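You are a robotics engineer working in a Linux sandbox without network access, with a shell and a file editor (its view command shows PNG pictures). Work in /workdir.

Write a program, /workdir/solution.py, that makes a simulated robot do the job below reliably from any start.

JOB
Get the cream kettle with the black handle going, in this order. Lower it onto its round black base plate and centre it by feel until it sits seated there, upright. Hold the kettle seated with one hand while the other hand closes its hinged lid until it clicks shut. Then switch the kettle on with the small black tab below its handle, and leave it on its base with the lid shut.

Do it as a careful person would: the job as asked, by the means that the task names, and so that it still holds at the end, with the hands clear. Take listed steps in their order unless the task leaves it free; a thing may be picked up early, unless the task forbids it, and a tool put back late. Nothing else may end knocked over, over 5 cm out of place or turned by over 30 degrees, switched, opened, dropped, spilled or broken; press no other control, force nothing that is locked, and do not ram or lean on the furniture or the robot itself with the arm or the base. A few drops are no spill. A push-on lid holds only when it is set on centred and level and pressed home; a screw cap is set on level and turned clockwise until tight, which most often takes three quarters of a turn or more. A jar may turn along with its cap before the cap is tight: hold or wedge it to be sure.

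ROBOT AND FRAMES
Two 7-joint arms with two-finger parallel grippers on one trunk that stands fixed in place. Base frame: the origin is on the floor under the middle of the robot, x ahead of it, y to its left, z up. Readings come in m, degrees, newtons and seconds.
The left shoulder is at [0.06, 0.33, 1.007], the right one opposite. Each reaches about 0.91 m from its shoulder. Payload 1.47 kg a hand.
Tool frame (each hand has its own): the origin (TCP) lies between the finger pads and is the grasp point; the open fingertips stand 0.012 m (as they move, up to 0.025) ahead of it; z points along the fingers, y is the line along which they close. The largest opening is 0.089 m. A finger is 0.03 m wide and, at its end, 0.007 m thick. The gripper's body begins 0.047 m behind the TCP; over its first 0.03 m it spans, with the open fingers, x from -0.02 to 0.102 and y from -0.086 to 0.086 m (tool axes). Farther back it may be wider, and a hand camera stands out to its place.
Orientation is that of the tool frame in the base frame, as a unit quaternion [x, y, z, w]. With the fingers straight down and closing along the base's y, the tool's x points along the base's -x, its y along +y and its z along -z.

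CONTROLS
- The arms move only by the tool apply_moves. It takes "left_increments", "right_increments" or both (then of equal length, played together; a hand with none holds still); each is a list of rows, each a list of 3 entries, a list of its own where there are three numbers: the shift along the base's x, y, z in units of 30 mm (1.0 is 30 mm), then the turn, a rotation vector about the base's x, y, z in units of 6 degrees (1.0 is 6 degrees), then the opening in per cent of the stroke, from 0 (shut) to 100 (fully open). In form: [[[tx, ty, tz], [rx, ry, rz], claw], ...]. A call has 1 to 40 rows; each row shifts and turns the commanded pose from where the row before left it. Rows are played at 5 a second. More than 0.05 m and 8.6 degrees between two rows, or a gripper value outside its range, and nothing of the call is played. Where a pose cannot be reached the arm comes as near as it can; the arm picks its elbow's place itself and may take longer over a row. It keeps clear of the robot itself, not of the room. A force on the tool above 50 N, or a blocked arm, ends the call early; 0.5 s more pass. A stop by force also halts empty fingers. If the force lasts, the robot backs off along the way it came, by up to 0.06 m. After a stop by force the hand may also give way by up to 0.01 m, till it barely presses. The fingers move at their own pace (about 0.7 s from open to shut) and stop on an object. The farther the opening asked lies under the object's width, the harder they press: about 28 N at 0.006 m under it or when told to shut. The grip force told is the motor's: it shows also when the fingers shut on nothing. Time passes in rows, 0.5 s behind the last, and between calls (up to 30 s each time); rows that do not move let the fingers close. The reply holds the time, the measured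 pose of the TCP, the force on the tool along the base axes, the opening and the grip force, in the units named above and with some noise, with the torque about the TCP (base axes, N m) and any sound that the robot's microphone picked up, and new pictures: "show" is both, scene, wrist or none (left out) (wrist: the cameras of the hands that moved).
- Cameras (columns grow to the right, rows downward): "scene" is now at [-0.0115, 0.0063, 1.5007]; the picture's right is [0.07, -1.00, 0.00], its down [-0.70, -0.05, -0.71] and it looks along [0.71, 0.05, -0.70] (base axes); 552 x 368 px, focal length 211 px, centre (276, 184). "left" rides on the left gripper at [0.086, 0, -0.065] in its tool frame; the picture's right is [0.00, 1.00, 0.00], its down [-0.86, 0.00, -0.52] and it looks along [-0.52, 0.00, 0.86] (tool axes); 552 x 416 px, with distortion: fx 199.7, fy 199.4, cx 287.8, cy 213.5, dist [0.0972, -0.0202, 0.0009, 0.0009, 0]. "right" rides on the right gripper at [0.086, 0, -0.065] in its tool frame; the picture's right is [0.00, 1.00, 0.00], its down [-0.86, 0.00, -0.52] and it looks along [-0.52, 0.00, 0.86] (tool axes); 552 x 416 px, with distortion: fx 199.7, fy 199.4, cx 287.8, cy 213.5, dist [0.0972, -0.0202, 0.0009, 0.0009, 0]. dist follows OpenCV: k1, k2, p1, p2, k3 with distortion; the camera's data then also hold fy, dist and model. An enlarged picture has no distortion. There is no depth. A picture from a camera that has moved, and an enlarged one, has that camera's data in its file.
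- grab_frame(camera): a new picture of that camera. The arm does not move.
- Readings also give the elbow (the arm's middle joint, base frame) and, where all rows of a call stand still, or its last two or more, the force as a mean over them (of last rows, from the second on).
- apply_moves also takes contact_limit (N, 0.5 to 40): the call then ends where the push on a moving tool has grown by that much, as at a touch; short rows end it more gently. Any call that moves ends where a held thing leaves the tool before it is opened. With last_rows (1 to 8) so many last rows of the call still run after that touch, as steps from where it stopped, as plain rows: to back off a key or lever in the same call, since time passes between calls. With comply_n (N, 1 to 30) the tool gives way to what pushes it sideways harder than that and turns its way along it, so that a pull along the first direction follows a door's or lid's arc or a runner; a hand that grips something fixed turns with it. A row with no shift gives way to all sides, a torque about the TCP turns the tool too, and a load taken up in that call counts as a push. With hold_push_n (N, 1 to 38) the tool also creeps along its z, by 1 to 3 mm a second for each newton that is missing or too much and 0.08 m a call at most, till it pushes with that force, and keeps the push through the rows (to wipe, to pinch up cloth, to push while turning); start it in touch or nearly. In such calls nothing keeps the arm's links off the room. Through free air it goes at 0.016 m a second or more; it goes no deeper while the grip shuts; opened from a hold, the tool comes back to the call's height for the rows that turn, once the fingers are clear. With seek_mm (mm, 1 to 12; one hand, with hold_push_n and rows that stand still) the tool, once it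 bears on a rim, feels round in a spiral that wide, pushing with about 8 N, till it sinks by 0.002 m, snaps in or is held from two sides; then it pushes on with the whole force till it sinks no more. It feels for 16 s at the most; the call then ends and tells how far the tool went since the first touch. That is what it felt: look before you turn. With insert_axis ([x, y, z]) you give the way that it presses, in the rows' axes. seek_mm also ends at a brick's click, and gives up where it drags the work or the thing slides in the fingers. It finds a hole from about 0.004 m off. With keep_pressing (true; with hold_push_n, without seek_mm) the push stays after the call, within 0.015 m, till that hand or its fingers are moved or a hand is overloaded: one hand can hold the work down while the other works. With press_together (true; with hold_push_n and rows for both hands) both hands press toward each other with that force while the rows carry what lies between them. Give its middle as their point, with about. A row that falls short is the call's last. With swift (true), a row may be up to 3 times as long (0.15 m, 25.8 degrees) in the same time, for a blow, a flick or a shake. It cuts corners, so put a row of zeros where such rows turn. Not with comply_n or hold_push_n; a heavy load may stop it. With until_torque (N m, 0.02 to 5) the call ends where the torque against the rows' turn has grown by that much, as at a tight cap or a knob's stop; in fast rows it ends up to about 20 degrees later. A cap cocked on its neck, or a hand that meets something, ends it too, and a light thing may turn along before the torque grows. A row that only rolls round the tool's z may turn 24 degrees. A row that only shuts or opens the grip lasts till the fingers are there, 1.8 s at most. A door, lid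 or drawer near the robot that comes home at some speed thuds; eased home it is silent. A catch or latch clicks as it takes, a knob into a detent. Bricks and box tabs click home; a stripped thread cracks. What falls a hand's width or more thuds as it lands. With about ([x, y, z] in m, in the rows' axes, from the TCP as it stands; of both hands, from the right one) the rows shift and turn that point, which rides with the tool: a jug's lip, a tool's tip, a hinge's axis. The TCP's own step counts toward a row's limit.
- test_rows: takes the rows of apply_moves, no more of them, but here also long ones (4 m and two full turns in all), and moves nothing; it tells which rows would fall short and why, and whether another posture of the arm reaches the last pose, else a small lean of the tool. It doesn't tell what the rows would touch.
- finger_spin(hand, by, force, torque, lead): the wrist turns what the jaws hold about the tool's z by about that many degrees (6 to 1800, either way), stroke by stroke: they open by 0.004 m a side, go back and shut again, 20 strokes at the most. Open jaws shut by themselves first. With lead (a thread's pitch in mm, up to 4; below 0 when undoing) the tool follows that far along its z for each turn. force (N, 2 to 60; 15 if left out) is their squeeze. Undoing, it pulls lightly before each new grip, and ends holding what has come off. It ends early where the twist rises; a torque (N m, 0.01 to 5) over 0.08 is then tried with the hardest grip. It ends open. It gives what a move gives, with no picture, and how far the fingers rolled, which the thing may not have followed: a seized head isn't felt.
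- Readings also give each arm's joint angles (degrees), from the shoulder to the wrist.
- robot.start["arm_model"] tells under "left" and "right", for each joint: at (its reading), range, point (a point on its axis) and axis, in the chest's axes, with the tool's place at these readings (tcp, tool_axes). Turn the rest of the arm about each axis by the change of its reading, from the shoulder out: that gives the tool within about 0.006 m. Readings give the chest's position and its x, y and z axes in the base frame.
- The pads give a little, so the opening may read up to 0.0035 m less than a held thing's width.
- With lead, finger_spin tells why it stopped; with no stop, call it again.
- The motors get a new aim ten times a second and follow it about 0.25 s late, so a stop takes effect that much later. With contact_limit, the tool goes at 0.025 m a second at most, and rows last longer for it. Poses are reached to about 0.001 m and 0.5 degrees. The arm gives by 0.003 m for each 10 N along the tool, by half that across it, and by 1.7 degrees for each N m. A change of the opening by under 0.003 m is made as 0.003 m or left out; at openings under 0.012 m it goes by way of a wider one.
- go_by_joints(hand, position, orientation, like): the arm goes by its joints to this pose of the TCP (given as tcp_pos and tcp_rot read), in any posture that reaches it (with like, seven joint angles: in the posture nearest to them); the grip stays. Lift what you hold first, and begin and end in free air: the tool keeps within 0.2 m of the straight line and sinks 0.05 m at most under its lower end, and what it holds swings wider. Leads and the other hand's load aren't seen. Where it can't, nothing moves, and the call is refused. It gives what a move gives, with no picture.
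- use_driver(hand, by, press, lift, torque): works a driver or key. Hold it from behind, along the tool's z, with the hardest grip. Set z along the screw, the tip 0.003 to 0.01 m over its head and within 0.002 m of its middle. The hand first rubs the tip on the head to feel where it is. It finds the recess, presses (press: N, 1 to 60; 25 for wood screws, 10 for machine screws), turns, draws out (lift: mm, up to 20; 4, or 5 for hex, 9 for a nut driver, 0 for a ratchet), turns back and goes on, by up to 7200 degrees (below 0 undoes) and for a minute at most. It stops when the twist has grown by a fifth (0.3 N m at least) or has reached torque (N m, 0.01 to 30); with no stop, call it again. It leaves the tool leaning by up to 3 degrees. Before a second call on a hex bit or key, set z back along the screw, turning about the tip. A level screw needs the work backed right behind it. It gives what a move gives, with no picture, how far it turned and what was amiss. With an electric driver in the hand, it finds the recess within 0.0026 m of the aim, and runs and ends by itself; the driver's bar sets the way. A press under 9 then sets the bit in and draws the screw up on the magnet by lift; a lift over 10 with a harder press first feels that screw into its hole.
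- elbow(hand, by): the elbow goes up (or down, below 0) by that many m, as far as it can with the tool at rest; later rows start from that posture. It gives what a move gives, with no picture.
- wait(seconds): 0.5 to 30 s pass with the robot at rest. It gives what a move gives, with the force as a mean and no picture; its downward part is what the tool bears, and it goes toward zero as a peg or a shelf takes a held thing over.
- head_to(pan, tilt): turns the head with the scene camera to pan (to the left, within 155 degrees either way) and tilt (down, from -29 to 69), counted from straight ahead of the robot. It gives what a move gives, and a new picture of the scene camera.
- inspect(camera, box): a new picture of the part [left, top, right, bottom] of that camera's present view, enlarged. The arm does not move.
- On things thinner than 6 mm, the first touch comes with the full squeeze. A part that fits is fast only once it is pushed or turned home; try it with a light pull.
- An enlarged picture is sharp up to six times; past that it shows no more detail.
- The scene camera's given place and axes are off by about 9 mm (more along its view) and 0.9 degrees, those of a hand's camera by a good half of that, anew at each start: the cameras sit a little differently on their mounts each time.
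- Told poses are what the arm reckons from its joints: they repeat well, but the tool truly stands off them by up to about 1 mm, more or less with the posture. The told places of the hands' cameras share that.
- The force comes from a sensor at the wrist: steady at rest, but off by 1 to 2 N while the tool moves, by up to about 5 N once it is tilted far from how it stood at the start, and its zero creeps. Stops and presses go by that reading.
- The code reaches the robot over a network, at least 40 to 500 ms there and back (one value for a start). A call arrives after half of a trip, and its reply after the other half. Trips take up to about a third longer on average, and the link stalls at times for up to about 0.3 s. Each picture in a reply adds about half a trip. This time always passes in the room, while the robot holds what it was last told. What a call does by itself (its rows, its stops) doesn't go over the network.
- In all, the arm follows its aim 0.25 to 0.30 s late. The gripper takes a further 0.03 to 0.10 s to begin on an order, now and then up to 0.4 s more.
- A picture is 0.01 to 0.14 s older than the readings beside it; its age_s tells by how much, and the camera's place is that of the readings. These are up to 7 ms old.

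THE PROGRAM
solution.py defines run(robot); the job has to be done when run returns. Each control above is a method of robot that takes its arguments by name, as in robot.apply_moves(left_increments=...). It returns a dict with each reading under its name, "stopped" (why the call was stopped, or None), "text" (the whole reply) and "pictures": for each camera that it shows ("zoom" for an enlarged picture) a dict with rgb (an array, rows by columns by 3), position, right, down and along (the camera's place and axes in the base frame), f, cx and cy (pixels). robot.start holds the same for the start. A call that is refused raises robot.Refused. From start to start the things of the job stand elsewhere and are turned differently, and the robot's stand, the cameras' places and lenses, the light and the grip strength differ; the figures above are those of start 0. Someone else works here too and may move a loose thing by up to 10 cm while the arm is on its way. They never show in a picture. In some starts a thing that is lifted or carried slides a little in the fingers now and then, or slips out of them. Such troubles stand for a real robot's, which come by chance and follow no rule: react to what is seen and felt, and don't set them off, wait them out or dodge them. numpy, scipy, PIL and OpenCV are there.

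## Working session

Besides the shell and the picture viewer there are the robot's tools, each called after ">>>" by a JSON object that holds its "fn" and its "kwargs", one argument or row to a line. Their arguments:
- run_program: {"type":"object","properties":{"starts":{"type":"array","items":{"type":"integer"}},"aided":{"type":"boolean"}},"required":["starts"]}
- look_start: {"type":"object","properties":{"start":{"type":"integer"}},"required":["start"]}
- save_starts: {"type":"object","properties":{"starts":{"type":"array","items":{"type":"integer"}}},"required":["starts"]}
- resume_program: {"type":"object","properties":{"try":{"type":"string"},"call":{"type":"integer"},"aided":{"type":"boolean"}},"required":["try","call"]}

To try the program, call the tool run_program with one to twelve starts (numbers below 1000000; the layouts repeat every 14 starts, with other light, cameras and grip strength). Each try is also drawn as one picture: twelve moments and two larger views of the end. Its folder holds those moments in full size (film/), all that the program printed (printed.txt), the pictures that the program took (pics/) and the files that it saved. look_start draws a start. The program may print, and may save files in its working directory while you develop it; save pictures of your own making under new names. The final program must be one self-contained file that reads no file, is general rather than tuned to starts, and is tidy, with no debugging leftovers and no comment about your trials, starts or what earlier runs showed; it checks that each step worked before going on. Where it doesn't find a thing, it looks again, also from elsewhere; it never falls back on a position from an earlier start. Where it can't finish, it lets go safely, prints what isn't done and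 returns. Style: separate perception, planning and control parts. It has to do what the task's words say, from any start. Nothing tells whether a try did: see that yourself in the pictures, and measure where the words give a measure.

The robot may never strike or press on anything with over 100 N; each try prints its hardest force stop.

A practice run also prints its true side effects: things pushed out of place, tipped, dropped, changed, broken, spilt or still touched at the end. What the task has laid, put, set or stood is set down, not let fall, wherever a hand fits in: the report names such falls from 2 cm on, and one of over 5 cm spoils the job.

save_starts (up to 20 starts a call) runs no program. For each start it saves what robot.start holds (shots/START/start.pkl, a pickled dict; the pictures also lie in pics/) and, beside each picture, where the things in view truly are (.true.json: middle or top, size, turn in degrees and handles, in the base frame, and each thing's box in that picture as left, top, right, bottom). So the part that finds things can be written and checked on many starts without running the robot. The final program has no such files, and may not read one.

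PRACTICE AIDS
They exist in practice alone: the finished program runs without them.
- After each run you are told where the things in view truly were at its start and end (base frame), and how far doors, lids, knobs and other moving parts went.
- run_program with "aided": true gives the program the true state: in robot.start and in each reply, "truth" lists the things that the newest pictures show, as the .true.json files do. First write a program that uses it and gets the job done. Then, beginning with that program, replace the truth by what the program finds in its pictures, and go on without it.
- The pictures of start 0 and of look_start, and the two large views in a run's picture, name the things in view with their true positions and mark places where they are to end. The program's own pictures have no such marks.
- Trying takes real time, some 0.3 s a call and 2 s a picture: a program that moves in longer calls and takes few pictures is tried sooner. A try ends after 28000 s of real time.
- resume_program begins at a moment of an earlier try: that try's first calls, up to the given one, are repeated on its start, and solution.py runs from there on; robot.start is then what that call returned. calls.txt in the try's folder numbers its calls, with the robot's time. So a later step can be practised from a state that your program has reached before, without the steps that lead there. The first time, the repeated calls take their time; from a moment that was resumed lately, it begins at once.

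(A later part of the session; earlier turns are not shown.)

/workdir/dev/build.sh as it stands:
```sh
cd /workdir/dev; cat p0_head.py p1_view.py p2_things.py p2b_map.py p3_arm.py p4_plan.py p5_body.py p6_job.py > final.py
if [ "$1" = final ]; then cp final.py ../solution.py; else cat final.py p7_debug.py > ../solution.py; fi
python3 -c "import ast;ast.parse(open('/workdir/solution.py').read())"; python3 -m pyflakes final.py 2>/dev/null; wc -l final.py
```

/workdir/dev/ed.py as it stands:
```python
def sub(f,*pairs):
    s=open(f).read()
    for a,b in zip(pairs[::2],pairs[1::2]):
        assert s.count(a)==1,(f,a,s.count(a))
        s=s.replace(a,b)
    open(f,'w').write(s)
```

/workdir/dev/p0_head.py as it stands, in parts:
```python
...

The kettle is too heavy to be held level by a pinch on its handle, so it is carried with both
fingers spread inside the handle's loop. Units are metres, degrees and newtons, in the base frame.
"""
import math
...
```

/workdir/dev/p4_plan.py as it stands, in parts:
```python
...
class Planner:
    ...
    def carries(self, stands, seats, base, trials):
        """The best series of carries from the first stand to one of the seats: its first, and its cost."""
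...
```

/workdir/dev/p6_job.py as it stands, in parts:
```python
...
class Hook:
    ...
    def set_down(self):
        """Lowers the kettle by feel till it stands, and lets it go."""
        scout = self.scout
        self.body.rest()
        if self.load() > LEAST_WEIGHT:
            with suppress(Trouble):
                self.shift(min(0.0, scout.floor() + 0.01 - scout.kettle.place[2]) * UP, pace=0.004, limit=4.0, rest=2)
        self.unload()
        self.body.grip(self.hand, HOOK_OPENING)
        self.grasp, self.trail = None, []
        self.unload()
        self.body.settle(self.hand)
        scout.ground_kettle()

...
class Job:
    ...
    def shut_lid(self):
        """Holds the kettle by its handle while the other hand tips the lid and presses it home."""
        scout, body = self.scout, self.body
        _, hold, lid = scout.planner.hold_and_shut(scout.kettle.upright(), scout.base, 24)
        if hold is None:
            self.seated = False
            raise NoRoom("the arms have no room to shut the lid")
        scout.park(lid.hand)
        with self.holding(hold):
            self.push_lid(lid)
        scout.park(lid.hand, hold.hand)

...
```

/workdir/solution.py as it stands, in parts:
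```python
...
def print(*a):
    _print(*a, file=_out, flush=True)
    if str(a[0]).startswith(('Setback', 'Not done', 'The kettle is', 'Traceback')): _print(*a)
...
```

>>> {"fn": "run_program", "kwargs": {
  "starts": [16,17,20,24]
}}

```text
start 16: the program ran to its end; ended at 467 s after 328 calls; force stops 0; side effects: none; picture: runs/029_start16/film.png
truly, at the start (base frame, m): kettle middle [0.508, -0.02, 0.958], turned -86.0 degrees; kettle base top [0.677, 0.271, 0.877], turned 177.0 degrees; kettle lid middle [0.51, -0.042, 1.116], turned to 82.0 degrees (shut 0.0, open 82.0); kettle switch middle [0.414, -0.051, 0.882], turned to 0.0 degrees (shut 0.0, open 14.0); coffee machine lid middle [0.758, -0.22, 1.166], turned to -0.0 degrees (shut 0.0, open 100.0); tea towel middle [0.478, -0.271, 0.863], its own corners [[0.402, -0.381, 0.861], [0.409, -0.382, 0.863], [0.408, -0.374, 0.864], [0.405, -0.372, 0.866]], 27% lying open; microwave power dial middle [0.511, 0.426, 1.054], turned to 180.0 degrees (shut 0.0, open 180.0); coffee jug middle [0.691, -0.22, 0.966], turned 180.0 degrees
truly, at the end (base frame, m): kettle middle [0.677, 0.24, 0.974], turned -87.0 degrees; kettle lid middle [0.676, 0.268, 1.075], turned to -0.0 degrees (shut 0.0, open 82.0); kettle switch middle [0.583, 0.211, 0.889], turned to 14.0 degrees (shut 0.0, open 14.0); microwave power dial middle [0.511, 0.426, 1.054], turned to 180.0 degrees (shut 0.0, open 180.0)
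truly, parts that move: kettle lid turns from 0 (shut) to 82 (open) degrees: 82 at the start, -0 to 82 on the way, -0 at the end; kettle switch turns from 0 (shut) to 14 (open) degrees: 0 at the start, 0 to 14 on the way, 14 at the end; coffee machine lid turns from 0 (shut) to 100 (open) degrees: -0 at the start, -0 to -0 on the way, -0 at the end; microwave power dial turns from 0 (shut) to 180 (open) degrees: 180 at the start, 180 to 180 on the way, 180 at the end; microwave timer dial turns from 0 (shut) to 300 (open) degrees: 0 at the start, 0 to 0 on the way, 0 at the end; coffee machine switch turns from -7 (shut) to 7 (open) degrees: -7 at the start, -7 to -7 on the way, -7 at the end; microwave door turns from 0 (shut) to 100 (open) degrees: 0 at the start, 0 to 0 on the way, 0 at the end; microwave turntable turns from 0 (shut) to 90 (open) degrees: 0 at the start, 0 to 0 on the way, 0 at the end
Setback: the kettle and its base are not seen together.
The kettle is on its base, shut and switched on.

start 17: the program ran to its end; ended at 697 s after 358 calls; force stops 0; side effects: none; picture: runs/029_start17/film.png
truly, at the start (base frame, m): kettle middle [0.484, -0.044, 0.958], turned 6.0 degrees; kettle base top [0.666, 0.26, 0.877], turned 102.0 degrees; kettle lid middle [0.506, -0.041, 1.116], turned to 82.0 degrees (shut 0.0, open 82.0); kettle switch middle [0.519, -0.137, 0.882], turned to 0.0 degrees (shut 0.0, open 14.0); microwave power dial middle [0.511, 0.426, 1.054], turned to 180.0 degrees (shut 0.0, open 180.0)
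truly, at the end (base frame, m): kettle middle [0.686, 0.233, 0.974], turned -58.0 degrees; kettle lid middle [0.672, 0.257, 1.075], turned to -0.0 degrees (shut 0.0, open 82.0); kettle switch middle [0.618, 0.162, 0.889], turned to 14.0 degrees (shut 0.0, open 14.0); microwave power dial middle [0.511, 0.426, 1.054], turned to 180.0 degrees (shut 0.0, open 180.0)
truly, parts that move: kettle lid turns from 0 (shut) to 82 (open) degrees: 82 at the start, -0 to 82 on the way, -0 at the end; kettle switch turns from 0 (shut) to 14 (open) degrees: 0 at the start, 0 to 14 on the way, 14 at the end; microwave power dial turns from 0 (shut) to 180 (open) degrees: 180 at the start, 180 to 180 on the way, 180 at the end; coffee machine lid turns from 0 (shut) to 100 (open) degrees: -0 at the start, -0 to -0 on the way, -0 at the end; microwave timer dial turns from 0 (shut) to 300 (open) degrees: 0 at the start, 0 to 0 on the way, 0 at the end; coffee machine switch turns from -7 (shut) to 7 (open) degrees: -7 at the start, -7 to -7 on the way, -7 at the end; microwave door turns from 0 (shut) to 100 (open) degrees: 0 at the start, 0 to 0 on the way, 0 at the end
Setback: the kettle and its base are not seen together.
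The kettle is on its base, shut and switched on.

start 20: the program ran to its end; ended at 619 s after 383 calls; force stops 0; side effects: none; picture: runs/029_start20/film.png
truly, at the start (base frame, m): kettle middle [0.518, 0.121, 0.958], turned 95.0 degrees; kettle base top [0.725, 0.07, 0.877], turned -101.0 degrees; kettle lid middle [0.515, 0.143, 1.116], turned to 82.0 degrees (shut 0.0, open 82.0); kettle switch middle [0.612, 0.154, 0.882], turned to 0.0 degrees (shut 0.0, open 14.0); coffee machine lid middle [0.758, -0.22, 1.166], turned to -0.0 degrees (shut 0.0, open 100.0); microwave power dial middle [0.511, 0.426, 1.054], turned to 180.0 degrees (shut 0.0, open 180.0); coffee jug middle [0.691, -0.22, 0.966], turned 180.0 degrees; coffee machine middle [0.752, -0.22, 1.007], turned -90.0 degrees; microwave timer dial middle [0.511, 0.426, 0.957], turned to 0.0 degrees (shut 0.0, open 300.0); tea towel middle [0.478, -0.271, 0.863], its own corners [[0.402, -0.381, 0.861], [0.409, -0.382, 0.863], [0.408, -0.374, 0.864], [0.405, -0.372, 0.866]], 27% lying open
truly, at the end (base frame, m): kettle middle [0.696, 0.086, 0.974], turned 150.0 degrees; kettle lid middle [0.72, 0.072, 1.075], turned to -0.0 degrees (shut 0.0, open 82.0); kettle switch middle [0.723, 0.181, 0.889], turned to 14.0 degrees (shut 0.0, open 14.0); microwave power dial middle [0.511, 0.426, 1.054], turned to 180.0 degrees (shut 0.0, open 180.0)
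truly, parts that move: kettle lid turns from 0 (shut) to 82 (open) degrees: 82 at the start, -0 to 82 on the way, -0 at the end; kettle switch turns from 0 (shut) to 14 (open) degrees: 0 at the start, 0 to 14 on the way, 14 at the end; coffee machine lid turns from 0 (shut) to 100 (open) degrees: -0 at the start, -0 to -0 on the way, -0 at the end; microwave power dial turns from 0 (shut) to 180 (open) degrees: 180 at the start, 180 to 180 on the way, 180 at the end; microwave timer dial turns from 0 (shut) to 300 (open) degrees: 0 at the start, 0 to 0 on the way, 0 at the end; microwave door turns from 0 (shut) to 100 (open) degrees: 0 at the start, 0 to 0 on the way, 0 at the end; coffee machine switch turns from -7 (shut) to 7 (open) degrees: -7 at the start, -7 to -7 on the way, -7 at the end
Setback: the kettle and its base are not seen together.
The kettle is on its base, shut and switched on.

start 24: the program ran to its end; ended at 511 s after 341 calls; force stops 0; side effects: none; picture: runs/029_start24/film.png
truly, at the start (base frame, m): kettle middle [0.397, 0.073, 0.958], turned -59.0 degrees; kettle base top [0.648, 0.144, 0.877], turned -14.0 degrees; kettle lid middle [0.409, 0.054, 1.116], turned to 82.0 degrees (shut 0.0, open 82.0); kettle switch middle [0.326, 0.003, 0.882], turned to 0.0 degrees (shut 0.0, open 14.0); microwave power dial middle [0.461, 0.476, 1.054], turned to 180.0 degrees (shut 0.0, open 180.0); coffee machine lid middle [0.708, -0.17, 1.166], turned to -0.0 degrees (shut 0.0, open 100.0); tea towel middle [0.428, -0.221, 0.863], its own corners [[0.352, -0.331, 0.861], [0.359, -0.332, 0.863], [0.358, -0.324, 0.864], [0.355, -0.322, 0.866]], 27% lying open; microwave timer dial middle [0.461, 0.476, 0.957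], turned to 0.0 degrees (shut 0.0, open 300.0)
truly, at the end (base frame, m): kettle middle [0.64, 0.114, 0.974], turned -102.0 degrees; kettle lid middle [0.647, 0.142, 1.075], turned to -0.0 degrees (shut 0.0, open 82.0); kettle switch middle [0.542, 0.112, 0.889], turned to 14.0 degrees (shut 0.0, open 14.0); microwave power dial middle [0.461, 0.476, 1.054], turned to 180.0 degrees (shut 0.0, open 180.0)
truly, parts that move: kettle lid turns from 0 (shut) to 82 (open) degrees: 82 at the start, 0 to 82 on the way, -0 at the end; kettle switch turns from 0 (shut) to 14 (open) degrees: 0 at the start, 0 to 14 on the way, 14 at the end; microwave power dial turns from 0 (shut) to 180 (open) degrees: 180 at the start, 180 to 180 on the way, 180 at the end; coffee machine lid turns from 0 (shut) to 100 (open) degrees: -0 at the start, -0 to -0 on the way, -0 at the end; microwave timer dial turns from 0 (shut) to 300 (open) degrees: 0 at the start, 0 to 0 on the way, 0 at the end; coffee machine switch turns from -7 (shut) to 7 (open) degrees: -7 at the start, -7 to -7 on the way, -7 at the end; microwave door turns from 0 (shut) to 100 (open) degrees: 0 at the start, 0 to 0 on the way, 0 at the end
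Setback: the kettle and its base are not seen together.
The kettle is on its base, shut and switched on.
```

```bash
cd /workdir/dev; python3 -m pyflakes --version 2>&1 | head -1; bash build.sh final; python3 - <<'EOF'
import ast,re,collections
src=open('/workdir/solution.py').read(); t=ast.parse(src)
words=collections.Counter(re.findall(r'[A-Za-z_]\w*',re.sub(r'""".*?"""|#[^\n]*','',src,flags=re.S)))
names=set()
for n in ast.walk(t):
    if isinstance(n,(ast.FunctionDef,ast.ClassDef)): names.add(n.name)
    if isinstance(n,ast.Name) and isinstance(n.ctx,ast.Store): names.add(n.id)
    if isinstance(n,ast.Attribute) and isinstance(n.ctx,ast.Store): names.add(n.attr)
    if isinstance(n,ast.alias): names.add(n.asname or n.name)
print('single use:',[n for n in names if words[n]<2])
for f in ast.walk(t):
    if isinstance(f,ast.FunctionDef):
        loads={n.id for n in ast.walk(f) if isinstance(n,ast.Name) and isinstance(n.ctx,ast.Load)}
        stores={n.id for n in ast.walk(f) if isinstance(n,ast.Name) and isinstance(n.ctx,ast.Store)}|{a.arg for a in f.args.args}
        u=stores-loads-{'_','self'}
        if u: print(f.name,u)
print(max(map(len,src.splitlines())))
EOF
grep -n -i -E "open\(|pickle|truth|trial|start [0-9]|debug|TODO" ../solution.py | head; grep -n "#" ../solution.py | grep -v "====" | cut -c1-150; md5sum ../solution.py
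```

```text
python3.13: No module named pyflakes
1930 final.py
single use: ['run']
outline {'eye'}
shut_lid {'body'}
118
1181:    def carries(self, stands, seats, base, trials):
1192:        for _ in range(trials):
77:# Perception: cameras and the counter
229:# Perception: the kettle and its base
232:# The kettle's frame starts at the middle of its foot: x toward the handle, z up.
553:# Perception: what else stands on the counter
607:        # The cameras see a little way under what stands on feet, most of all from the front.
639:# Planning: the arms
642:# Spheres (link, forward, outward, up, radius) round the upright arm, from its shoulder.
651:# Spheres (x, y, z, radius) round the gripper's body and camera, in the tool frame.
658:# Weights that stand for the arm at its elbow and wrist, and for the hand with the kettle on it.
785:# Planning: what a hand can do at the kettle
791:# A kettle that is pushed sideways at its handle turns about a point beyond its middle.
914:# Planning: postures, routes and the order of the job
1152:        # The kettle's pose and the tool's place in its frame, on the way and as the hand leaves it.
1291:# Control: the robot's motions and senses
1349:                # After a touch the robot's aim stays on the way; after other stops it is where the tool is.
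1422:# Control: looking and going about
1425:# Places for a hand to look from: bearing off the counter's middle, reach, rise, pitch and wrist roll.
1429:# How far a thing may be from where it is expected: three shifts and three turns.
1611:# Control: carrying the kettle
1726:# Control: the job
39e9dace4ee36bf7cc364d824509c278  ../solution.py
```

```bash
cd /workdir/dev; python3 - <<'EOF'
from ed import sub
sub('p4_plan.py','def carries(self, stands, seats, base, trials):','def carries(self, stands, seats, base, rounds):','for _ in range(trials):','for _ in range(rounds):')
sub('p6_job.py','''        scout, body = self.scout, self.body
        _, hold, lid =''','''        scout = self.scout
        _, hold, lid =''')
sub('p0_head.py','''The kettle is too heavy to be held level by a pinch on its handle, so it is carried with both
fingers spread inside the handle's loop. Units are metres, degrees and newtons, in the base frame.
''','''Perception calibrates the cameras on the counter, fits models of the kettle and its base to the
pictures and maps what else stands there. Planning chooses grips, carries and routes with room to
spare. Control makes each step and checks it by sight, force and sound.

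The kettle is too heavy to be held level by a pinch on its handle, so it is carried with both
fingers spread inside the handle's loop. Units are metres, degrees and newtons, in the base frame.
''')
EOF
bash build.sh final; md5sum ../solution.py; tail -22 ../solution.py
```

```text
1934 final.py
804d1239a6b834413d45207a05444e54  ../solution.py
            self.shut_lid()
        if not self.switched_on:
            self.switch_on()
        self.take_stock()


def run(robot):
    job, failures = Job(robot), (Trouble, robot.Refused, ValueError)
    for _ in range(ATTEMPTS):
        try:
            job.work()
        except failures as trouble:
            print(f"Setback: {trouble}.")
            job.scout.outdated |= isinstance(trouble, NoRoom)
        else:
            if not job.left_to_do():
                break
    for _ in range(3):
        with suppress(*failures):
            job.clear_hands()
    left = job.left_to_do()
    print(f"Not done: {', '.join(left)}." if left else "The kettle is on its base, shut and switched on.")
```

>>> {"fn": "run_program", "kwargs": {
  "starts": [112,113,114,115,116,117,118]
}}

```text
start 112: the program ran to its end; ended at 407 s after 281 calls; force stops 0; side effects: none; picture: runs/030_start112/film.png
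truly, at the start (base frame, m): kettle middle [0.492, 0.107, 0.958], turned 172.0 degrees; kettle base top [0.869, 0.089, 0.877], turned -95.0 degrees; kettle lid middle [0.47, 0.109, 1.116], turned to 82.0 degrees (shut 0.0, open 82.0); kettle switch middle [0.482, 0.206, 0.882], turned to 0.0 degrees (shut 0.0, open 14.0); microwave power dial middle [0.51, 0.427, 1.054], turned to 180.0 degrees (shut 0.0, open 180.0); coffee machine lid middle [0.758, -0.219, 1.166], turned to -0.0 degrees (shut 0.0, open 100.0); microwave timer dial middle [0.51, 0.427, 0.957], turned to 0.0 degrees (shut 0.0, open 300.0); coffee jug middle [0.691, -0.22, 0.966], turned 180.0 degrees; coffee machine middle [0.752, -0.22, 1.007], turned -90.0 degrees; tea towel middle [0.478, -0.271, 0.863], its own corners [[0.402, -0.381, 0.861], [0.409, -0.382, 0.863], [0.408, -0.374, 0.864], [0.405, -0.372, 0.866]], 27% lying open
truly, at the end (base frame, m): kettle middle [0.842, 0.071, 0.974], turned -141.0 degrees; kettle lid middle [0.864, 0.089, 1.075], turned to -0.0 degrees (shut 0.0, open 82.0); kettle switch middle [0.764, 0.131, 0.889], turned to 14.0 degrees (shut 0.0, open 14.0); microwave power dial middle [0.51, 0.427, 1.054], turned to 180.0 degrees (shut 0.0, open 180.0)
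truly, parts that move: kettle lid turns from 0 (shut) to 82 (open) degrees: 82 at the start, -0 to 82 on the way, -0 at the end; kettle switch turns from 0 (shut) to 14 (open) degrees: 0 at the start, 0 to 14 on the way, 14 at the end; microwave power dial turns from 0 (shut) to 180 (open) degrees: 180 at the start, 180 to 180 on the way, 180 at the end; coffee machine lid turns from 0 (shut) to 100 (open) degrees: -0 at the start, -0 to -0 on the way, -0 at the end; microwave timer dial turns from 0 (shut) to 300 (open) degrees: 0 at the start, 0 to 0 on the way, 0 at the end; coffee machine switch turns from -7 (shut) to 7 (open) degrees: -7 at the start, -7 to -7 on the way, -7 at the end
The kettle is on its base, shut and switched on.

start 113: the program ran to its end; ended at 410 s after 236 calls; force stops 0; side effects: none; picture: runs/030_start113/film.png
truly, at the start (base frame, m): kettle middle [0.56, -0.17, 0.958], turned -43.0 degrees; kettle base top [0.622, -0.51, 0.877], turned 54.0 degrees; kettle lid middle [0.577, -0.185, 1.116], turned to 82.0 degrees (shut 0.0, open 82.0); kettle switch middle [0.512, -0.257, 0.882], turned to 0.0 degrees (shut 0.0, open 14.0)
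truly, at the end (base frame, m): kettle middle [0.617, -0.483, 0.974], turned 103.0 degrees; kettle lid middle [0.623, -0.51, 1.075], turned to -0.0 degrees (shut 0.0, open 82.0); kettle switch middle [0.705, -0.439, 0.889], turned to 14.0 degrees (shut 0.0, open 14.0)
truly, parts that move: kettle lid turns from 0 (shut) to 82 (open) degrees: 82 at the start, -0 to 82 on the way, -0 at the end; kettle switch turns from 0 (shut) to 14 (open) degrees: 0 at the start, 0 to 14 on the way, 14 at the end; microwave power dial turns from 0 (shut) to 180 (open) degrees: 180 at the start, 180 to 180 on the way, 180 at the end; microwave timer dial turns from 0 (shut) to 300 (open) degrees: 0 at the start, 0 to 0 on the way, 0 at the end; coffee machine lid turns from 0 (shut) to 100 (open) degrees: -0 at the start, -0 to -0 on the way, -0 at the end; coffee machine switch turns from -7 (shut) to 7 (open) degrees: -7 at the start, -7 to -7 on the way, -7 at the end; microwave door turns from 0 (shut) to 100 (open) degrees: 0 at the start, 0 to 0 on the way, 0 at the end; microwave turntable turns from 0 (shut) to 90 (open) degrees: 0 at the start, 0 to 0 on the way, 0 at the end
The kettle is on its base, shut and switched on.

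start 114: the program ran to its end; ended at 303 s after 203 calls; force stops 0; side effects: none; picture: runs/030_start114/film.png
truly, at the start (base frame, m): kettle middle [0.508, -0.02, 0.958], turned -86.0 degrees; kettle base top [0.677, 0.271, 0.877], turned 177.0 degrees; kettle lid middle [0.51, -0.042, 1.116], turned to 82.0 degrees (shut 0.0, open 82.0); kettle switch middle [0.414, -0.051, 0.882], turned to 0.0 degrees (shut 0.0, open 14.0); coffee machine lid middle [0.758, -0.22, 1.166], turned to -0.0 degrees (shut 0.0, open 100.0); tea towel middle [0.478, -0.271, 0.863], its own corners [[0.402, -0.381, 0.861], [0.409, -0.382, 0.863], [0.408, -0.374, 0.864], [0.405, -0.372, 0.866]], 27% lying open; microwave power dial middle [0.511, 0.426, 1.054], turned to 180.0 degrees (shut 0.0, open 180.0); coffee jug middle [0.691, -0.22, 0.966], turned 180.0 degrees
truly, at the end (base frame, m): kettle middle [0.685, 0.241, 0.974], turned -78.0 degrees; kettle lid middle [0.68, 0.268, 1.075], turned to -0.0 degrees (shut 0.0, open 82.0); kettle switch middle [0.596, 0.198, 0.889], turned to 14.0 degrees (shut 0.0, open 14.0); microwave power dial middle [0.511, 0.426, 1.054], turned to 180.0 degrees (shut 0.0, open 180.0)
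truly, parts that move: kettle lid turns from 0 (shut) to 82 (open) degrees: 82 at the start, -0 to 82 on the way, -0 at the end; kettle switch turns from 0 (shut) to 14 (open) degrees: 0 at the start, 0 to 14 on the way, 14 at the end; coffee machine lid turns from 0 (shut) to 100 (open) degrees: -0 at the start, -0 to -0 on the way, -0 at the end; microwave power dial turns from 0 (shut) to 180 (open) degrees: 180 at the start, 180 to 180 on the way, 180 at the end; microwave timer dial turns from 0 (shut) to 300 (open) degrees: 0 at the start, 0 to 0 on the way, 0 at the end; coffee machine switch turns from -7 (shut) to 7 (open) degrees: -7 at the start, -7 to -7 on the way, -7 at the end; microwave door turns from 0 (shut) to 100 (open) degrees: 0 at the start, 0 to 0 on the way, 0 at the end
The kettle is on its base, shut and switched on.

start 115: the program ran to its end; ended at 552 s after 274 calls; force stops 0; side effects: none; picture: runs/030_start115/film.png
truly, at the start (base frame, m): kettle middle [0.484, -0.044, 0.958], turned 6.0 degrees; kettle base top [0.666, 0.26, 0.877], turned 102.0 degrees; kettle lid middle [0.506, -0.041, 1.116], turned to 82.0 degrees (shut 0.0, open 82.0); kettle switch middle [0.519, -0.137, 0.882], turned to 0.0 degrees (shut 0.0, open 14.0)
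truly, at the end (base frame, m): kettle middle [0.686, 0.232, 0.974], turned -57.0 degrees; kettle lid middle [0.671, 0.256, 1.075], turned to -0.0 degrees (shut 0.0, open 82.0); kettle switch middle [0.618, 0.161, 0.889], turned to 14.0 degrees (shut 0.0, open 14.0); microwave power dial middle [0.511, 0.426, 1.054], turned to 180.0 degrees (shut 0.0, open 180.0)
truly, parts that move: kettle lid turns from 0 (shut) to 82 (open) degrees: 82 at the start, -0 to 82 on the way, -0 at the end; kettle switch turns from 0 (shut) to 14 (open) degrees: 0 at the start, 0 to 14 on the way, 14 at the end; microwave power dial turns from 0 (shut) to 180 (open) degrees: 180 at the start, 180 to 180 on the way, 180 at the end; coffee machine lid turns from 0 (shut) to 100 (open) degrees: -0 at the start, -0 to -0 on the way, -0 at the end; microwave timer dial turns from 0 (shut) to 300 (open) degrees: 0 at the start, 0 to 0 on the way, 0 at the end; coffee machine switch turns from -7 (shut) to 7 (open) degrees: -7 at the start, -7 to -7 on the way, -7 at the end; microwave door turns from 0 (shut) to 100 (open) degrees: 0 at the start, 0 to 0 on the way, 0 at the end
The kettle is on its base, shut and switched on.

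start 116: the program ran to its end; ended at 422 s after 231 calls; force stops 0; side effects: none; picture: runs/030_start116/film.png
truly, at the start (base frame, m): kettle middle [0.492, 0.017, 0.958], turned -84.0 degrees; kettle base top [0.586, 0.257, 0.877], turned 96.0 degrees; kettle lid middle [0.494, -0.005, 1.116], turned to 82.0 degrees (shut 0.0, open 82.0); kettle switch middle [0.398, -0.018, 0.882], turned to 0.0 degrees (shut 0.0, open 14.0); microwave power dial middle [0.51, 0.427, 1.054], turned to 180.0 degrees (shut 0.0, open 180.0); microwave timer dial middle [0.51, 0.427, 0.957], turned to 0.0 degrees (shut 0.0, open 300.0)
truly, at the end (base frame, m): kettle middle [0.591, 0.225, 0.974], turned -79.0 degrees; kettle lid middle [0.586, 0.253, 1.075], turned to -0.0 degrees (shut 0.0, open 82.0); kettle switch middle [0.502, 0.184, 0.889], turned to 14.0 degrees (shut 0.0, open 14.0); microwave power dial middle [0.51, 0.427, 1.054], turned to 180.0 degrees (shut 0.0, open 180.0)
truly, parts that move: kettle lid turns from 0 (shut) to 82 (open) degrees: 82 at the start, -0 to 82 on the way, -0 at the end; kettle switch turns from 0 (shut) to 14 (open) degrees: 0 at the start, 0 to 14 on the way, 14 at the end; microwave power dial turns from 0 (shut) to 180 (open) degrees: 180 at the start, 180 to 180 on the way, 180 at the end; microwave timer dial turns from 0 (shut) to 300 (open) degrees: 0 at the start, 0 to 0 on the way, 0 at the end; coffee machine lid turns from 0 (shut) to 100 (open) degrees: -0 at the start, -0 to -0 on the way, -0 at the end; coffee machine switch turns from -7 (shut) to 7 (open) degrees: -7 at the start, -7 to -7 on the way, -7 at the end; microwave door turns from 0 (shut) to 100 (open) degrees: 0 at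 the start, 0 to 0 on the way, 0 at the end
The kettle is on its base, shut and switched on.

start 117: the program ran to its end; ended at 395 s after 262 calls; force stops 0; side effects: none; picture: runs/030_start117/film.png
truly, at the start (base frame, m): kettle middle [0.461, -0.041, 0.958], turned -29.0 degrees; kettle base top [0.785, 0.045, 0.877], turned -74.0 degrees; kettle lid middle [0.48, -0.051, 1.116], turned to 82.0 degrees (shut 0.0, open 82.0); kettle switch middle [0.435, -0.137, 0.882], turned to 0.0 degrees (shut 0.0, open 14.0); microwave power dial middle [0.511, 0.376, 1.054], turned to 180.0 degrees (shut 0.0, open 180.0); microwave timer dial middle [0.511, 0.376, 0.957], turned to 0.0 degrees (shut 0.0, open 300.0)
truly, at the end (base frame, m): kettle middle [0.78, 0.013, 0.974], turned -102.0 degrees; kettle lid middle [0.786, 0.04, 1.075], turned to -0.0 degrees (shut 0.0, open 82.0); kettle switch middle [0.681, 0.011, 0.889], turned to 14.0 degrees (shut 0.0, open 14.0); microwave power dial middle [0.511, 0.376, 1.054], turned to 180.0 degrees (shut 0.0, open 180.0)
truly, parts that move: kettle lid turns from 0 (shut) to 82 (open) degrees: 82 at the start, -0 to 82 on the way, -0 at the end; kettle switch turns from 0 (shut) to 14 (open) degrees: 0 at the start, 0 to 14 on the way, 14 at the end; microwave power dial turns from 0 (shut) to 180 (open) degrees: 180 at the start, 180 to 180 on the way, 180 at the end; microwave timer dial turns from 0 (shut) to 300 (open) degrees: 0 at the start, 0 to 0 on the way, 0 at the end; coffee machine lid turns from 0 (shut) to 100 (open) degrees: -0 at the start, -0 to -0 on the way, -0 at the end; microwave door turns from 0 (shut) to 100 (open) degrees: 0 at the start, 0 to 0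 on the way, 0 at the end; coffee machine switch turns from -7 (shut) to 7 (open) degrees: -7 at the start, -7 to -7 on the way, -7 at the end
The kettle is on its base, shut and switched on.

start 118: the program ran to its end; ended at 387 s after 231 calls; force stops 0; side effects: none; picture: runs/030_start118/film.png
truly, at the start (base frame, m): kettle middle [0.518, 0.121, 0.958], turned 95.0 degrees; kettle lid middle [0.515, 0.143, 1.116], turned to 82.0 degrees (shut 0.0, open 82.0); kettle switch middle [0.612, 0.154, 0.882], turned to 0.0 degrees (shut 0.0, open 14.0); microwave power dial middle [0.511, 0.426, 1.054], turned to 180.0 degrees (shut 0.0, open 180.0)
truly, at the end (base frame, m): kettle middle [0.699, 0.087, 0.974], turned 152.0 degrees; kettle lid middle [0.723, 0.074, 1.075], turned to -0.0 degrees (shut 0.0, open 82.0); kettle switch middle [0.722, 0.183, 0.889], turned to 14.0 degrees (shut 0.0, open 14.0); microwave power dial middle [0.511, 0.426, 1.054], turned to 180.0 degrees (shut 0.0, open 180.0)
truly, parts that move: kettle lid turns from 0 (shut) to 82 (open) degrees: 82 at the start, -0 to 82 on the way, -0 at the end; kettle switch turns from 0 (shut) to 14 (open) degrees: 0 at the start, 0 to 14 on the way, 14 at the end; microwave power dial turns from 0 (shut) to 180 (open) degrees: 180 at the start, 180 to 180 on the way, 180 at the end; coffee machine lid turns from 0 (shut) to 100 (open) degrees: -0 at the start, -0 to -0 on the way, -0 at the end; microwave timer dial turns from 0 (shut) to 300 (open) degrees: 0 at the start, 0 to 0 on the way, 0 at the end; microwave door turns from 0 (shut) to 100 (open) degrees: 0 at the start, 0 to 0 on the way, 0 at the end; microwave turntable turns from 0 (shut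) to 90 (open) degrees: 0 at the start, 0 to 0 on the way, 0 at the end; coffee machine switch turns from -7 (shut) to 7 (open) degrees: -7 at the start, -7 to -7 on the way, -7 at the end
The kettle is on its base, shut and switched on.
```

>>> {"fn": "run_program", "kwargs": {
  "starts": [119,120,121,122,123,124,125]
}}

```text
start 119: the program ran to its end; ended at 373 s after 230 calls; force stops 0; side effects: none; picture: runs/031_start119/film.png
truly, at the start (base frame, m): kettle middle [0.455, 0.215, 0.958], turned 176.0 degrees; kettle base top [0.689, 0.194, 0.877], turned -167.0 degrees; kettle lid middle [0.433, 0.216, 1.116], turned to 82.0 degrees (shut 0.0, open 82.0); kettle switch middle [0.437, 0.313, 0.882], turned to 0.0 degrees (shut 0.0, open 14.0); microwave power dial middle [0.511, 0.476, 1.054], turned to 180.0 degrees (shut 0.0, open 180.0); microwave timer dial middle [0.511, 0.476, 0.957], turned to 0.0 degrees (shut 0.0, open 300.0)
truly, at the end (base frame, m): kettle middle [0.67, 0.176, 0.974], turned -134.0 degrees; kettle lid middle [0.69, 0.196, 1.075], turned to -0.0 degrees (shut 0.0, open 82.0); kettle switch middle [0.585, 0.226, 0.889], turned to 14.0 degrees (shut 0.0, open 14.0); microwave power dial middle [0.511, 0.476, 1.054], turned to 180.0 degrees (shut 0.0, open 180.0)
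truly, parts that move: kettle lid turns from 0 (shut) to 82 (open) degrees: 82 at the start, -0 to 82 on the way, -0 at the end; kettle switch turns from 0 (shut) to 14 (open) degrees: 0 at the start, 0 to 14 on the way, 14 at the end; microwave power dial turns from 0 (shut) to 180 (open) degrees: 180 at the start, 180 to 180 on the way, 180 at the end; microwave timer dial turns from 0 (shut) to 300 (open) degrees: 0 at the start, 0 to 0 on the way, 0 at the end; coffee machine lid turns from 0 (shut) to 100 (open) degrees: -0 at the start, -0 to -0 on the way, -0 at the end; microwave door turns from 0 (shut) to 100 (open) degrees: 0 at the start, 0 to 0 on the way, 0 at the end; coffee machine switch turns from -7 (shut) to 7 (open) degrees: -7 at the start, -7 to -7 on the way, -7 at the end
The kettle is on its base, shut and switched on.

start 120: the program ran to its end; ended at 332 s after 202 calls; force stops 0; side effects: none; picture: runs/031_start120/film.png
truly, at the start (base frame, m): kettle middle [0.464, 0.151, 0.958], turned 108.0 degrees; kettle base top [0.691, -0.001, 0.877], turned -99.0 degrees; kettle lid middle [0.457, 0.171, 1.116], turned to 82.0 degrees (shut 0.0, open 82.0); kettle switch middle [0.549, 0.203, 0.882], turned to 0.0 degrees (shut 0.0, open 14.0); coffee machine lid middle [0.758, -0.27, 1.166], turned to -0.0 degrees (shut 0.0, open 100.0); microwave power dial middle [0.511, 0.376, 1.054], turned to 180.0 degrees (shut 0.0, open 180.0); coffee jug middle [0.691, -0.27, 0.966], turned 180.0 degrees; kettle base middle [0.691, -0.001, 0.871], turned -99.0 degrees
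truly, at the end (base frame, m): kettle middle [0.663, 0.014, 0.974], turned 152.0 degrees; kettle lid middle [0.687, 0.0, 1.075], turned to -0.0 degrees (shut 0.0, open 82.0); kettle switch middle [0.686, 0.109, 0.889], turned to 14.0 degrees (shut 0.0, open 14.0); microwave power dial middle [0.511, 0.376, 1.054], turned to 180.0 degrees (shut 0.0, open 180.0)
truly, parts that move: kettle lid turns from 0 (shut) to 82 (open) degrees: 82 at the start, -0 to 82 on the way, -0 at the end; kettle switch turns from 0 (shut) to 14 (open) degrees: 0 at the start, 0 to 14 on the way, 14 at the end; coffee machine lid turns from 0 (shut) to 100 (open) degrees: -0 at the start, -0 to -0 on the way, -0 at the end; microwave power dial turns from 0 (shut) to 180 (open) degrees: 180 at the start, 180 to 180 on the way, 180 at the end; microwave timer dial turns from 0 (shut) to 300 (open) degrees: 0 at the start, 0 to 0 on the way, 0 at the end; microwave door turns from 0 (shut) to 100 (open) degrees: 0 at the start, 0 to 0 on the way, 0 at the end; coffee machine switch turns from -7 (shut) to 7 (open) degrees: -7 at the start, -7 to -7 on the way, -7 at the end
The kettle is on its base, shut and switched on.

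start 121: the program ran to its end; ended at 362 s after 223 calls; force stops 0; side effects: none; picture: runs/031_start121/film.png
truly, at the start (base frame, m): kettle middle [0.437, 0.028, 0.958], turned -59.0 degrees; kettle base top [0.753, 0.074, 0.877], turned -37.0 degrees; kettle lid middle [0.449, 0.01, 1.116], turned to 82.0 degrees (shut 0.0, open 82.0); kettle switch middle [0.367, -0.043, 0.882], turned to 0.0 degrees (shut 0.0, open 14.0); microwave power dial middle [0.411, 0.426, 1.054], turned to 180.0 degrees (shut 0.0, open 180.0); coffee machine lid middle [0.658, -0.22, 1.166], turned to -0.0 degrees (shut 0.0, open 100.0); microwave timer dial middle [0.411, 0.426, 0.957], turned to 0.0 degrees (shut 0.0, open 300.0)
truly, at the end (base frame, m): kettle middle [0.738, 0.047, 0.974], turned -119.0 degrees; kettle lid middle [0.752, 0.071, 1.075], turned to -0.0 degrees (shut 0.0, open 82.0); kettle switch middle [0.643, 0.072, 0.889], turned to 14.0 degrees (shut 0.0, open 14.0); microwave power dial middle [0.411, 0.426, 1.054], turned to 180.0 degrees (shut 0.0, open 180.0)
truly, parts that move: kettle lid turns from 0 (shut) to 82 (open) degrees: 82 at the start, -0 to 82 on the way, -0 at the end; kettle switch turns from 0 (shut) to 14 (open) degrees: 0 at the start, 0 to 14 on the way, 14 at the end; microwave power dial turns from 0 (shut) to 180 (open) degrees: 180 at the start, 180 to 180 on the way, 180 at the end; coffee machine lid turns from 0 (shut) to 100 (open) degrees: -0 at the start, -0 to -0 on the way, -0 at the end; microwave timer dial turns from 0 (shut) to 300 (open) degrees: 0 at the start, 0 to 0 on the way, 0 at the end; coffee machine switch turns from -7 (shut) to 7 (open) degrees: -7 at the start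, -7 to -7 on the way, -7 at the end
The kettle is on its base, shut and switched on.

start 122: the program ran to its end; ended at 316 s after 216 calls; force stops 0; side effects: none; picture: runs/031_start122/film.png
truly, at the start (base frame, m): kettle middle [0.397, 0.073, 0.958], turned -59.0 degrees; kettle base top [0.648, 0.144, 0.877], turned -14.0 degrees; kettle lid middle [0.409, 0.054, 1.116], turned to 82.0 degrees (shut 0.0, open 82.0); kettle switch middle [0.326, 0.003, 0.882], turned to 0.0 degrees (shut 0.0, open 14.0); coffee machine lid middle [0.708, -0.17, 1.166], turned to -0.0 degrees (shut 0.0, open 100.0); microwave power dial middle [0.461, 0.476, 1.054], turned to 180.0 degrees (shut 0.0, open 180.0); tea towel middle [0.428, -0.221, 0.863], its own corners [[0.352, -0.331, 0.861], [0.359, -0.332, 0.863], [0.358, -0.324, 0.864], [0.355, -0.322, 0.866]], 27% lying open; coffee jug middle [0.641, -0.17, 0.966], turned 180.0 degrees; microwave timer dial middle [0.461, 0.476, 0.957], turned to 0.0 degrees (shut 0.0, open 300.0); coffee machine middle [0.702, -0.17, 1.007], turned -90.0 degrees; coffee machine switch middle [0.585, -0.228, 0.878], turned to -7.0 degrees (shut -7.0, open 7.0)
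truly, at the end (base frame, m): kettle middle [0.641, 0.113, 0.974], turned -103.0 degrees; kettle lid middle [0.647, 0.141, 1.075], turned to -0.0 degrees (shut 0.0, open 82.0); kettle switch middle [0.542, 0.112, 0.889], turned to 14.0 degrees (shut 0.0, open 14.0); microwave power dial middle [0.461, 0.476, 1.054], turned to 180.0 degrees (shut 0.0, open 180.0)
truly, parts that move: kettle lid turns from 0 (shut) to 82 (open) degrees: 82 at the start, -0 to 82 on the way, -0 at the end; kettle switch turns from 0 (shut) to 14 (open) degrees: 0 at the start, 0 to 14 on the way, 14 at the end; coffee machine lid turns from 0 (shut) to 100 (open) degrees: -0 at the start, -0 to -0 on the way, -0 at the end; microwave power dial turns from 0 (shut) to 180 (open) degrees: 180 at the start, 180 to 180 on the way, 180 at the end; microwave timer dial turns from 0 (shut) to 300 (open) degrees: 0 at the start, 0 to 0 on the way, 0 at the end; coffee machine switch turns from -7 (shut) to 7 (open) degrees: -7 at the start, -7 to -7 on the way, -7 at the end; microwave door turns from 0 (shut) to 100 (open) degrees: 0 at the start, 0 to 0 on the way, 0 at the end
The kettle is on its base, shut and switched on.

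start 123: the program ran to its end; ended at 564 s after 319 calls; force stops 0; side effects: none; picture: runs/031_start123/film.png
truly, at the start (base frame, m): kettle middle [0.496, 0.174, 0.958], turned 81.0 degrees; kettle base top [0.799, 0.039, 0.877], turned -177.0 degrees; kettle lid middle [0.499, 0.196, 1.116], turned to 82.0 degrees (shut 0.0, open 82.0); microwave power dial middle [0.511, 0.376, 1.054], turned to 180.0 degrees (shut 0.0, open 180.0); microwave timer dial middle [0.511, 0.376, 0.957], turned to 0.0 degrees (shut 0.0, open 300.0)
truly, at the end (base frame, m): kettle middle [0.777, 0.016, 0.974], turned -133.0 degrees; kettle lid middle [0.796, 0.036, 1.075], turned to -0.0 degrees (shut 0.0, open 82.0); kettle switch middle [0.691, 0.064, 0.889], turned to 14.0 degrees (shut 0.0, open 14.0); microwave power dial middle [0.511, 0.376, 1.054], turned to 180.0 degrees (shut 0.0, open 180.0)
truly, parts that move: kettle lid turns from 0 (shut) to 82 (open) degrees: 82 at the start, -0 to 82 on the way, -0 at the end; microwave power dial turns from 0 (shut) to 180 (open) degrees: 180 at the start, 180 to 180 on the way, 180 at the end; microwave timer dial turns from 0 (shut) to 300 (open) degrees: 0 at the start, 0 to 0 on the way, 0 at the end; coffee machine lid turns from 0 (shut) to 100 (open) degrees: -0 at the start, -0 to -0 on the way, -0 at the end; kettle switch turns from 0 (shut) to 14 (open) degrees: 0 at the start, 0 to 14 on the way, 14 at the end; microwave door turns from 0 (shut) to 100 (open) degrees: 0 at the start, 0 to 0 on the way, 0 at the end; microwave turntable turns from 0 (shut) to 90 (open) degrees: 0 at the start, 0 to 0 on the way, 0 at the end; coffee machine switch turns from -7 (shut) to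 7 (open) degrees: -7 at the start, -7 to -7 on the way, -7 at the end
Setback: the left arm has no free way.
The kettle is on its base, shut and switched on.

start 124: the program ran to its end; ended at 375 s after 215 calls; force stops 0; side effects: none; picture: runs/031_start124/film.png
truly, at the start (base frame, m): kettle middle [0.437, 0.159, 0.958], turned -79.0 degrees; kettle base top [0.748, 0.076, 0.877], turned 156.0 degrees; kettle lid middle [0.441, 0.138, 1.116], turned to 82.0 degrees (shut 0.0, open 82.0); kettle switch middle [0.346, 0.118, 0.882], turned to 0.0 degrees (shut 0.0, open 14.0); tea towel middle [0.428, -0.271, 0.863], its own corners [[0.352, -0.381, 0.861], [0.359, -0.382, 0.863], [0.358, -0.374, 0.864], [0.355, -0.372, 0.866]], 27% lying open; mug middle [0.43, -0.52, 0.907], turned -10.0 degrees; coffee machine lid middle [0.708, -0.219, 1.166], turned to -0.0 degrees (shut 0.0, open 100.0); microwave power dial middle [0.46, 0.427, 1.054], turned to 180.0 degrees (shut 0.0, open 180.0); coffee jug middle [0.641, -0.22, 0.966], turned 180.0 degrees; coffee machine switch middle [0.585, -0.278, 0.878], turned to -7.0 degrees (shut -7.0, open 7.0)
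truly, at the end (base frame, m): kettle middle [0.731, 0.049, 0.974], turned -119.0 degrees; kettle lid middle [0.745, 0.073, 1.075], turned to -0.0 degrees (shut 0.0, open 82.0); kettle switch middle [0.636, 0.074, 0.889], turned to 14.0 degrees (shut 0.0, open 14.0); microwave power dial middle [0.46, 0.427, 1.054], turned to 180.0 degrees (shut 0.0, open 180.0)
truly, parts that move: kettle lid turns from 0 (shut) to 82 (open) degrees: 82 at the start, -0 to 82 on the way, -0 at the end; kettle switch turns from 0 (shut) to 14 (open) degrees: 0 at the start, 0 to 14 on the way, 14 at the end; coffee machine lid turns from 0 (shut) to 100 (open) degrees: -0 at the start, -0 to -0 on the way, -0 at the end; microwave power dial turns from 0 (shut) to 180 (open) degrees: 180 at the start, 180 to 180 on the way, 180 at the end; coffee machine switch turns from -7 (shut) to 7 (open) degrees: -7 at the start, -7 to -7 on the way, -7 at the end; microwave timer dial turns from 0 (shut) to 300 (open) degrees: 0 at the start, 0 to 0 on the way, 0 at the end
The kettle is on its base, shut and switched on.

start 125: the program ran to its end; ended at 319 s after 218 calls; force stops 0; side effects: none; picture: runs/031_start125/film.png
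truly, at the start (base frame, m): kettle middle [0.442, 0.014, 0.958], turned -65.0 degrees; kettle base top [0.743, 0.02, 0.877], turned 60.0 degrees; kettle lid middle [0.452, -0.005, 1.116], turned to 82.0 degrees (shut 0.0, open 82.0); kettle switch middle [0.365, -0.048, 0.882], turned to 0.0 degrees (shut 0.0, open 14.0); microwave power dial middle [0.511, 0.426, 1.054], turned to 180.0 degrees (shut 0.0, open 180.0); microwave timer dial middle [0.511, 0.426, 0.957], turned to 0.0 degrees (shut 0.0, open 300.0)
truly, at the end (base frame, m): kettle middle [0.72, -0.001, 0.974], turned -134.0 degrees; kettle lid middle [0.74, 0.019, 1.075], turned to -0.0 degrees (shut 0.0, open 82.0); kettle switch middle [0.636, 0.049, 0.889], turned to 14.0 degrees (shut 0.0, open 14.0); microwave power dial middle [0.511, 0.426, 1.054], turned to 180.0 degrees (shut 0.0, open 180.0)
truly, parts that move: kettle lid turns from 0 (shut) to 82 (open) degrees: 82 at the start, -0 to 82 on the way, -0 at the end; kettle switch turns from 0 (shut) to 14 (open) degrees: 0 at the start, 0 to 14 on the way, 14 at the end; microwave power dial turns from 0 (shut) to 180 (open) degrees: 180 at the start, 180 to 180 on the way, 180 at the end; microwave timer dial turns from 0 (shut) to 300 (open) degrees: 0 at the start, 0 to 0 on the way, 0 at the end; coffee machine lid turns from 0 (shut) to 100 (open) degrees: -0 at the start, -0 to -0 on the way, -0 at the end; coffee machine switch turns from -7 (shut) to 7 (open) degrees: -7 at the start, -7 to -7 on the way, -7 at the end
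The kettle is on its base, shut and switched on.
```

View /workdir/runs/030_start113/film.png

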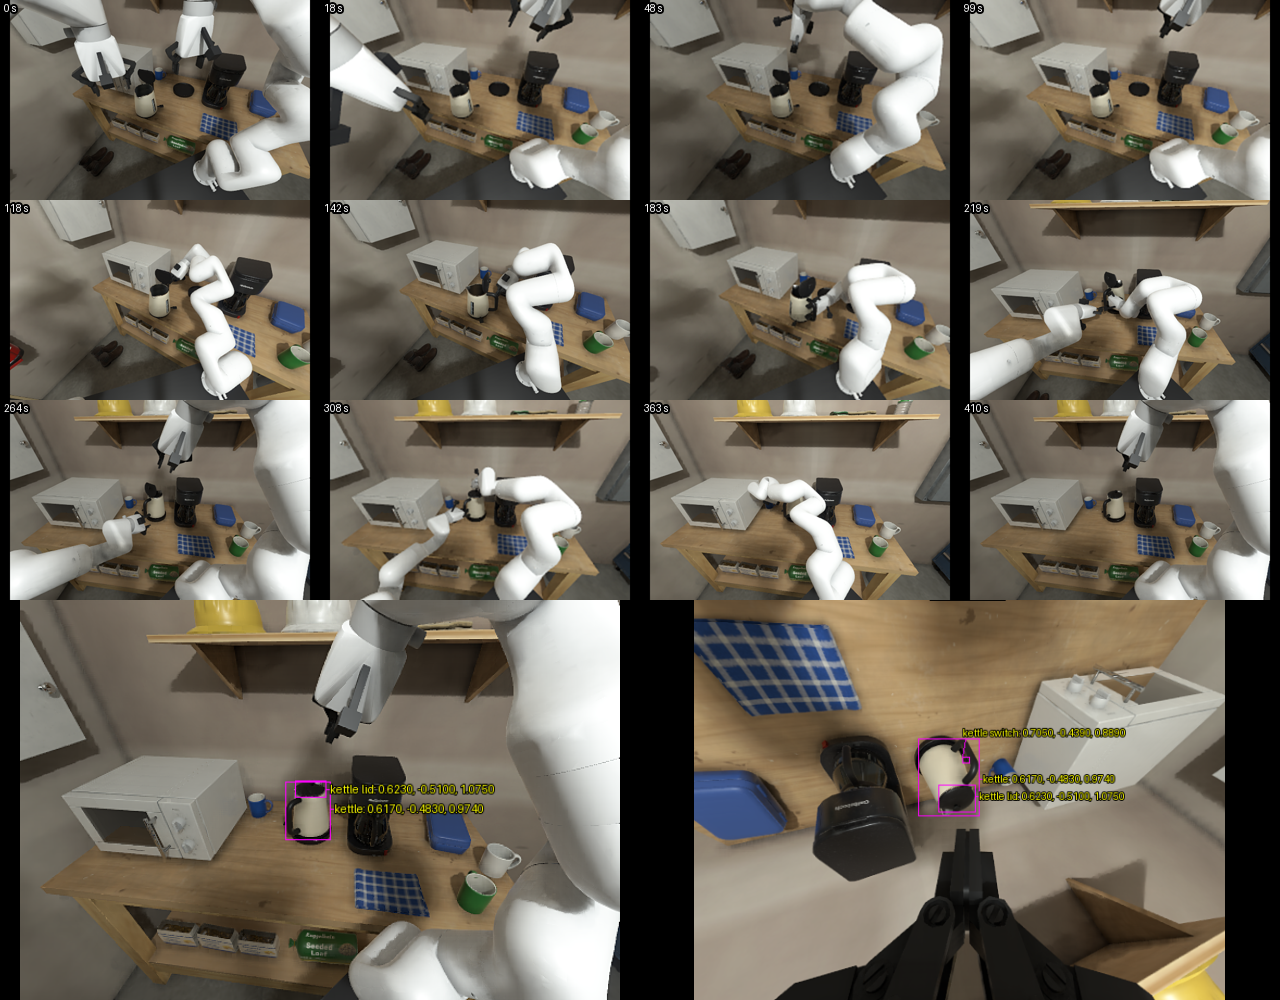

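```bash
python3 - <<'EOF'
import numpy as np
R={112:(.842,.071,-141,.869,.089),113:(.617,-.483,103,.622,-.51),114:(.685,.241,-78,.677,.271),115:(.686,.232,-57,.666,.26),116:(.591,.225,-79,.586,.257),117:(.78,.013,-102,.785,.045),118:(.699,.087,152,.725,.07),119:(.67,.176,-134,.689,.194),120:(.663,.014,152,.691,-.001),121:(.738,.047,-119,.753,.074),122:(.641,.113,-103,.648,.144),123:(.777,.016,-133,.799,.039),124:(.731,.049,-119,.748,.076),125:(.72,-.001,-134,.743,.02)}
for s,(x,y,a,bx,by) in R.items():
    a=np.radians(a); print(s, round(1000*np.hypot(x-.0315*np.cos(a)-bx,y-.0315*np.sin(a)-by),1), end='; ')
EOF
md5sum /workdir/solution.py
```

```text
112 3.1; 113 4.2; 114 1.7; 115 3.3; 116 1.5; 117 2.0; 118 2.9; 119 5.5; 120 0.3; 121 0.6; 122 0.3; 123 0.5; 124 1.8; 125 2.0; 804d1239a6b834413d45207a05444e54  /workdir/solution.py
```

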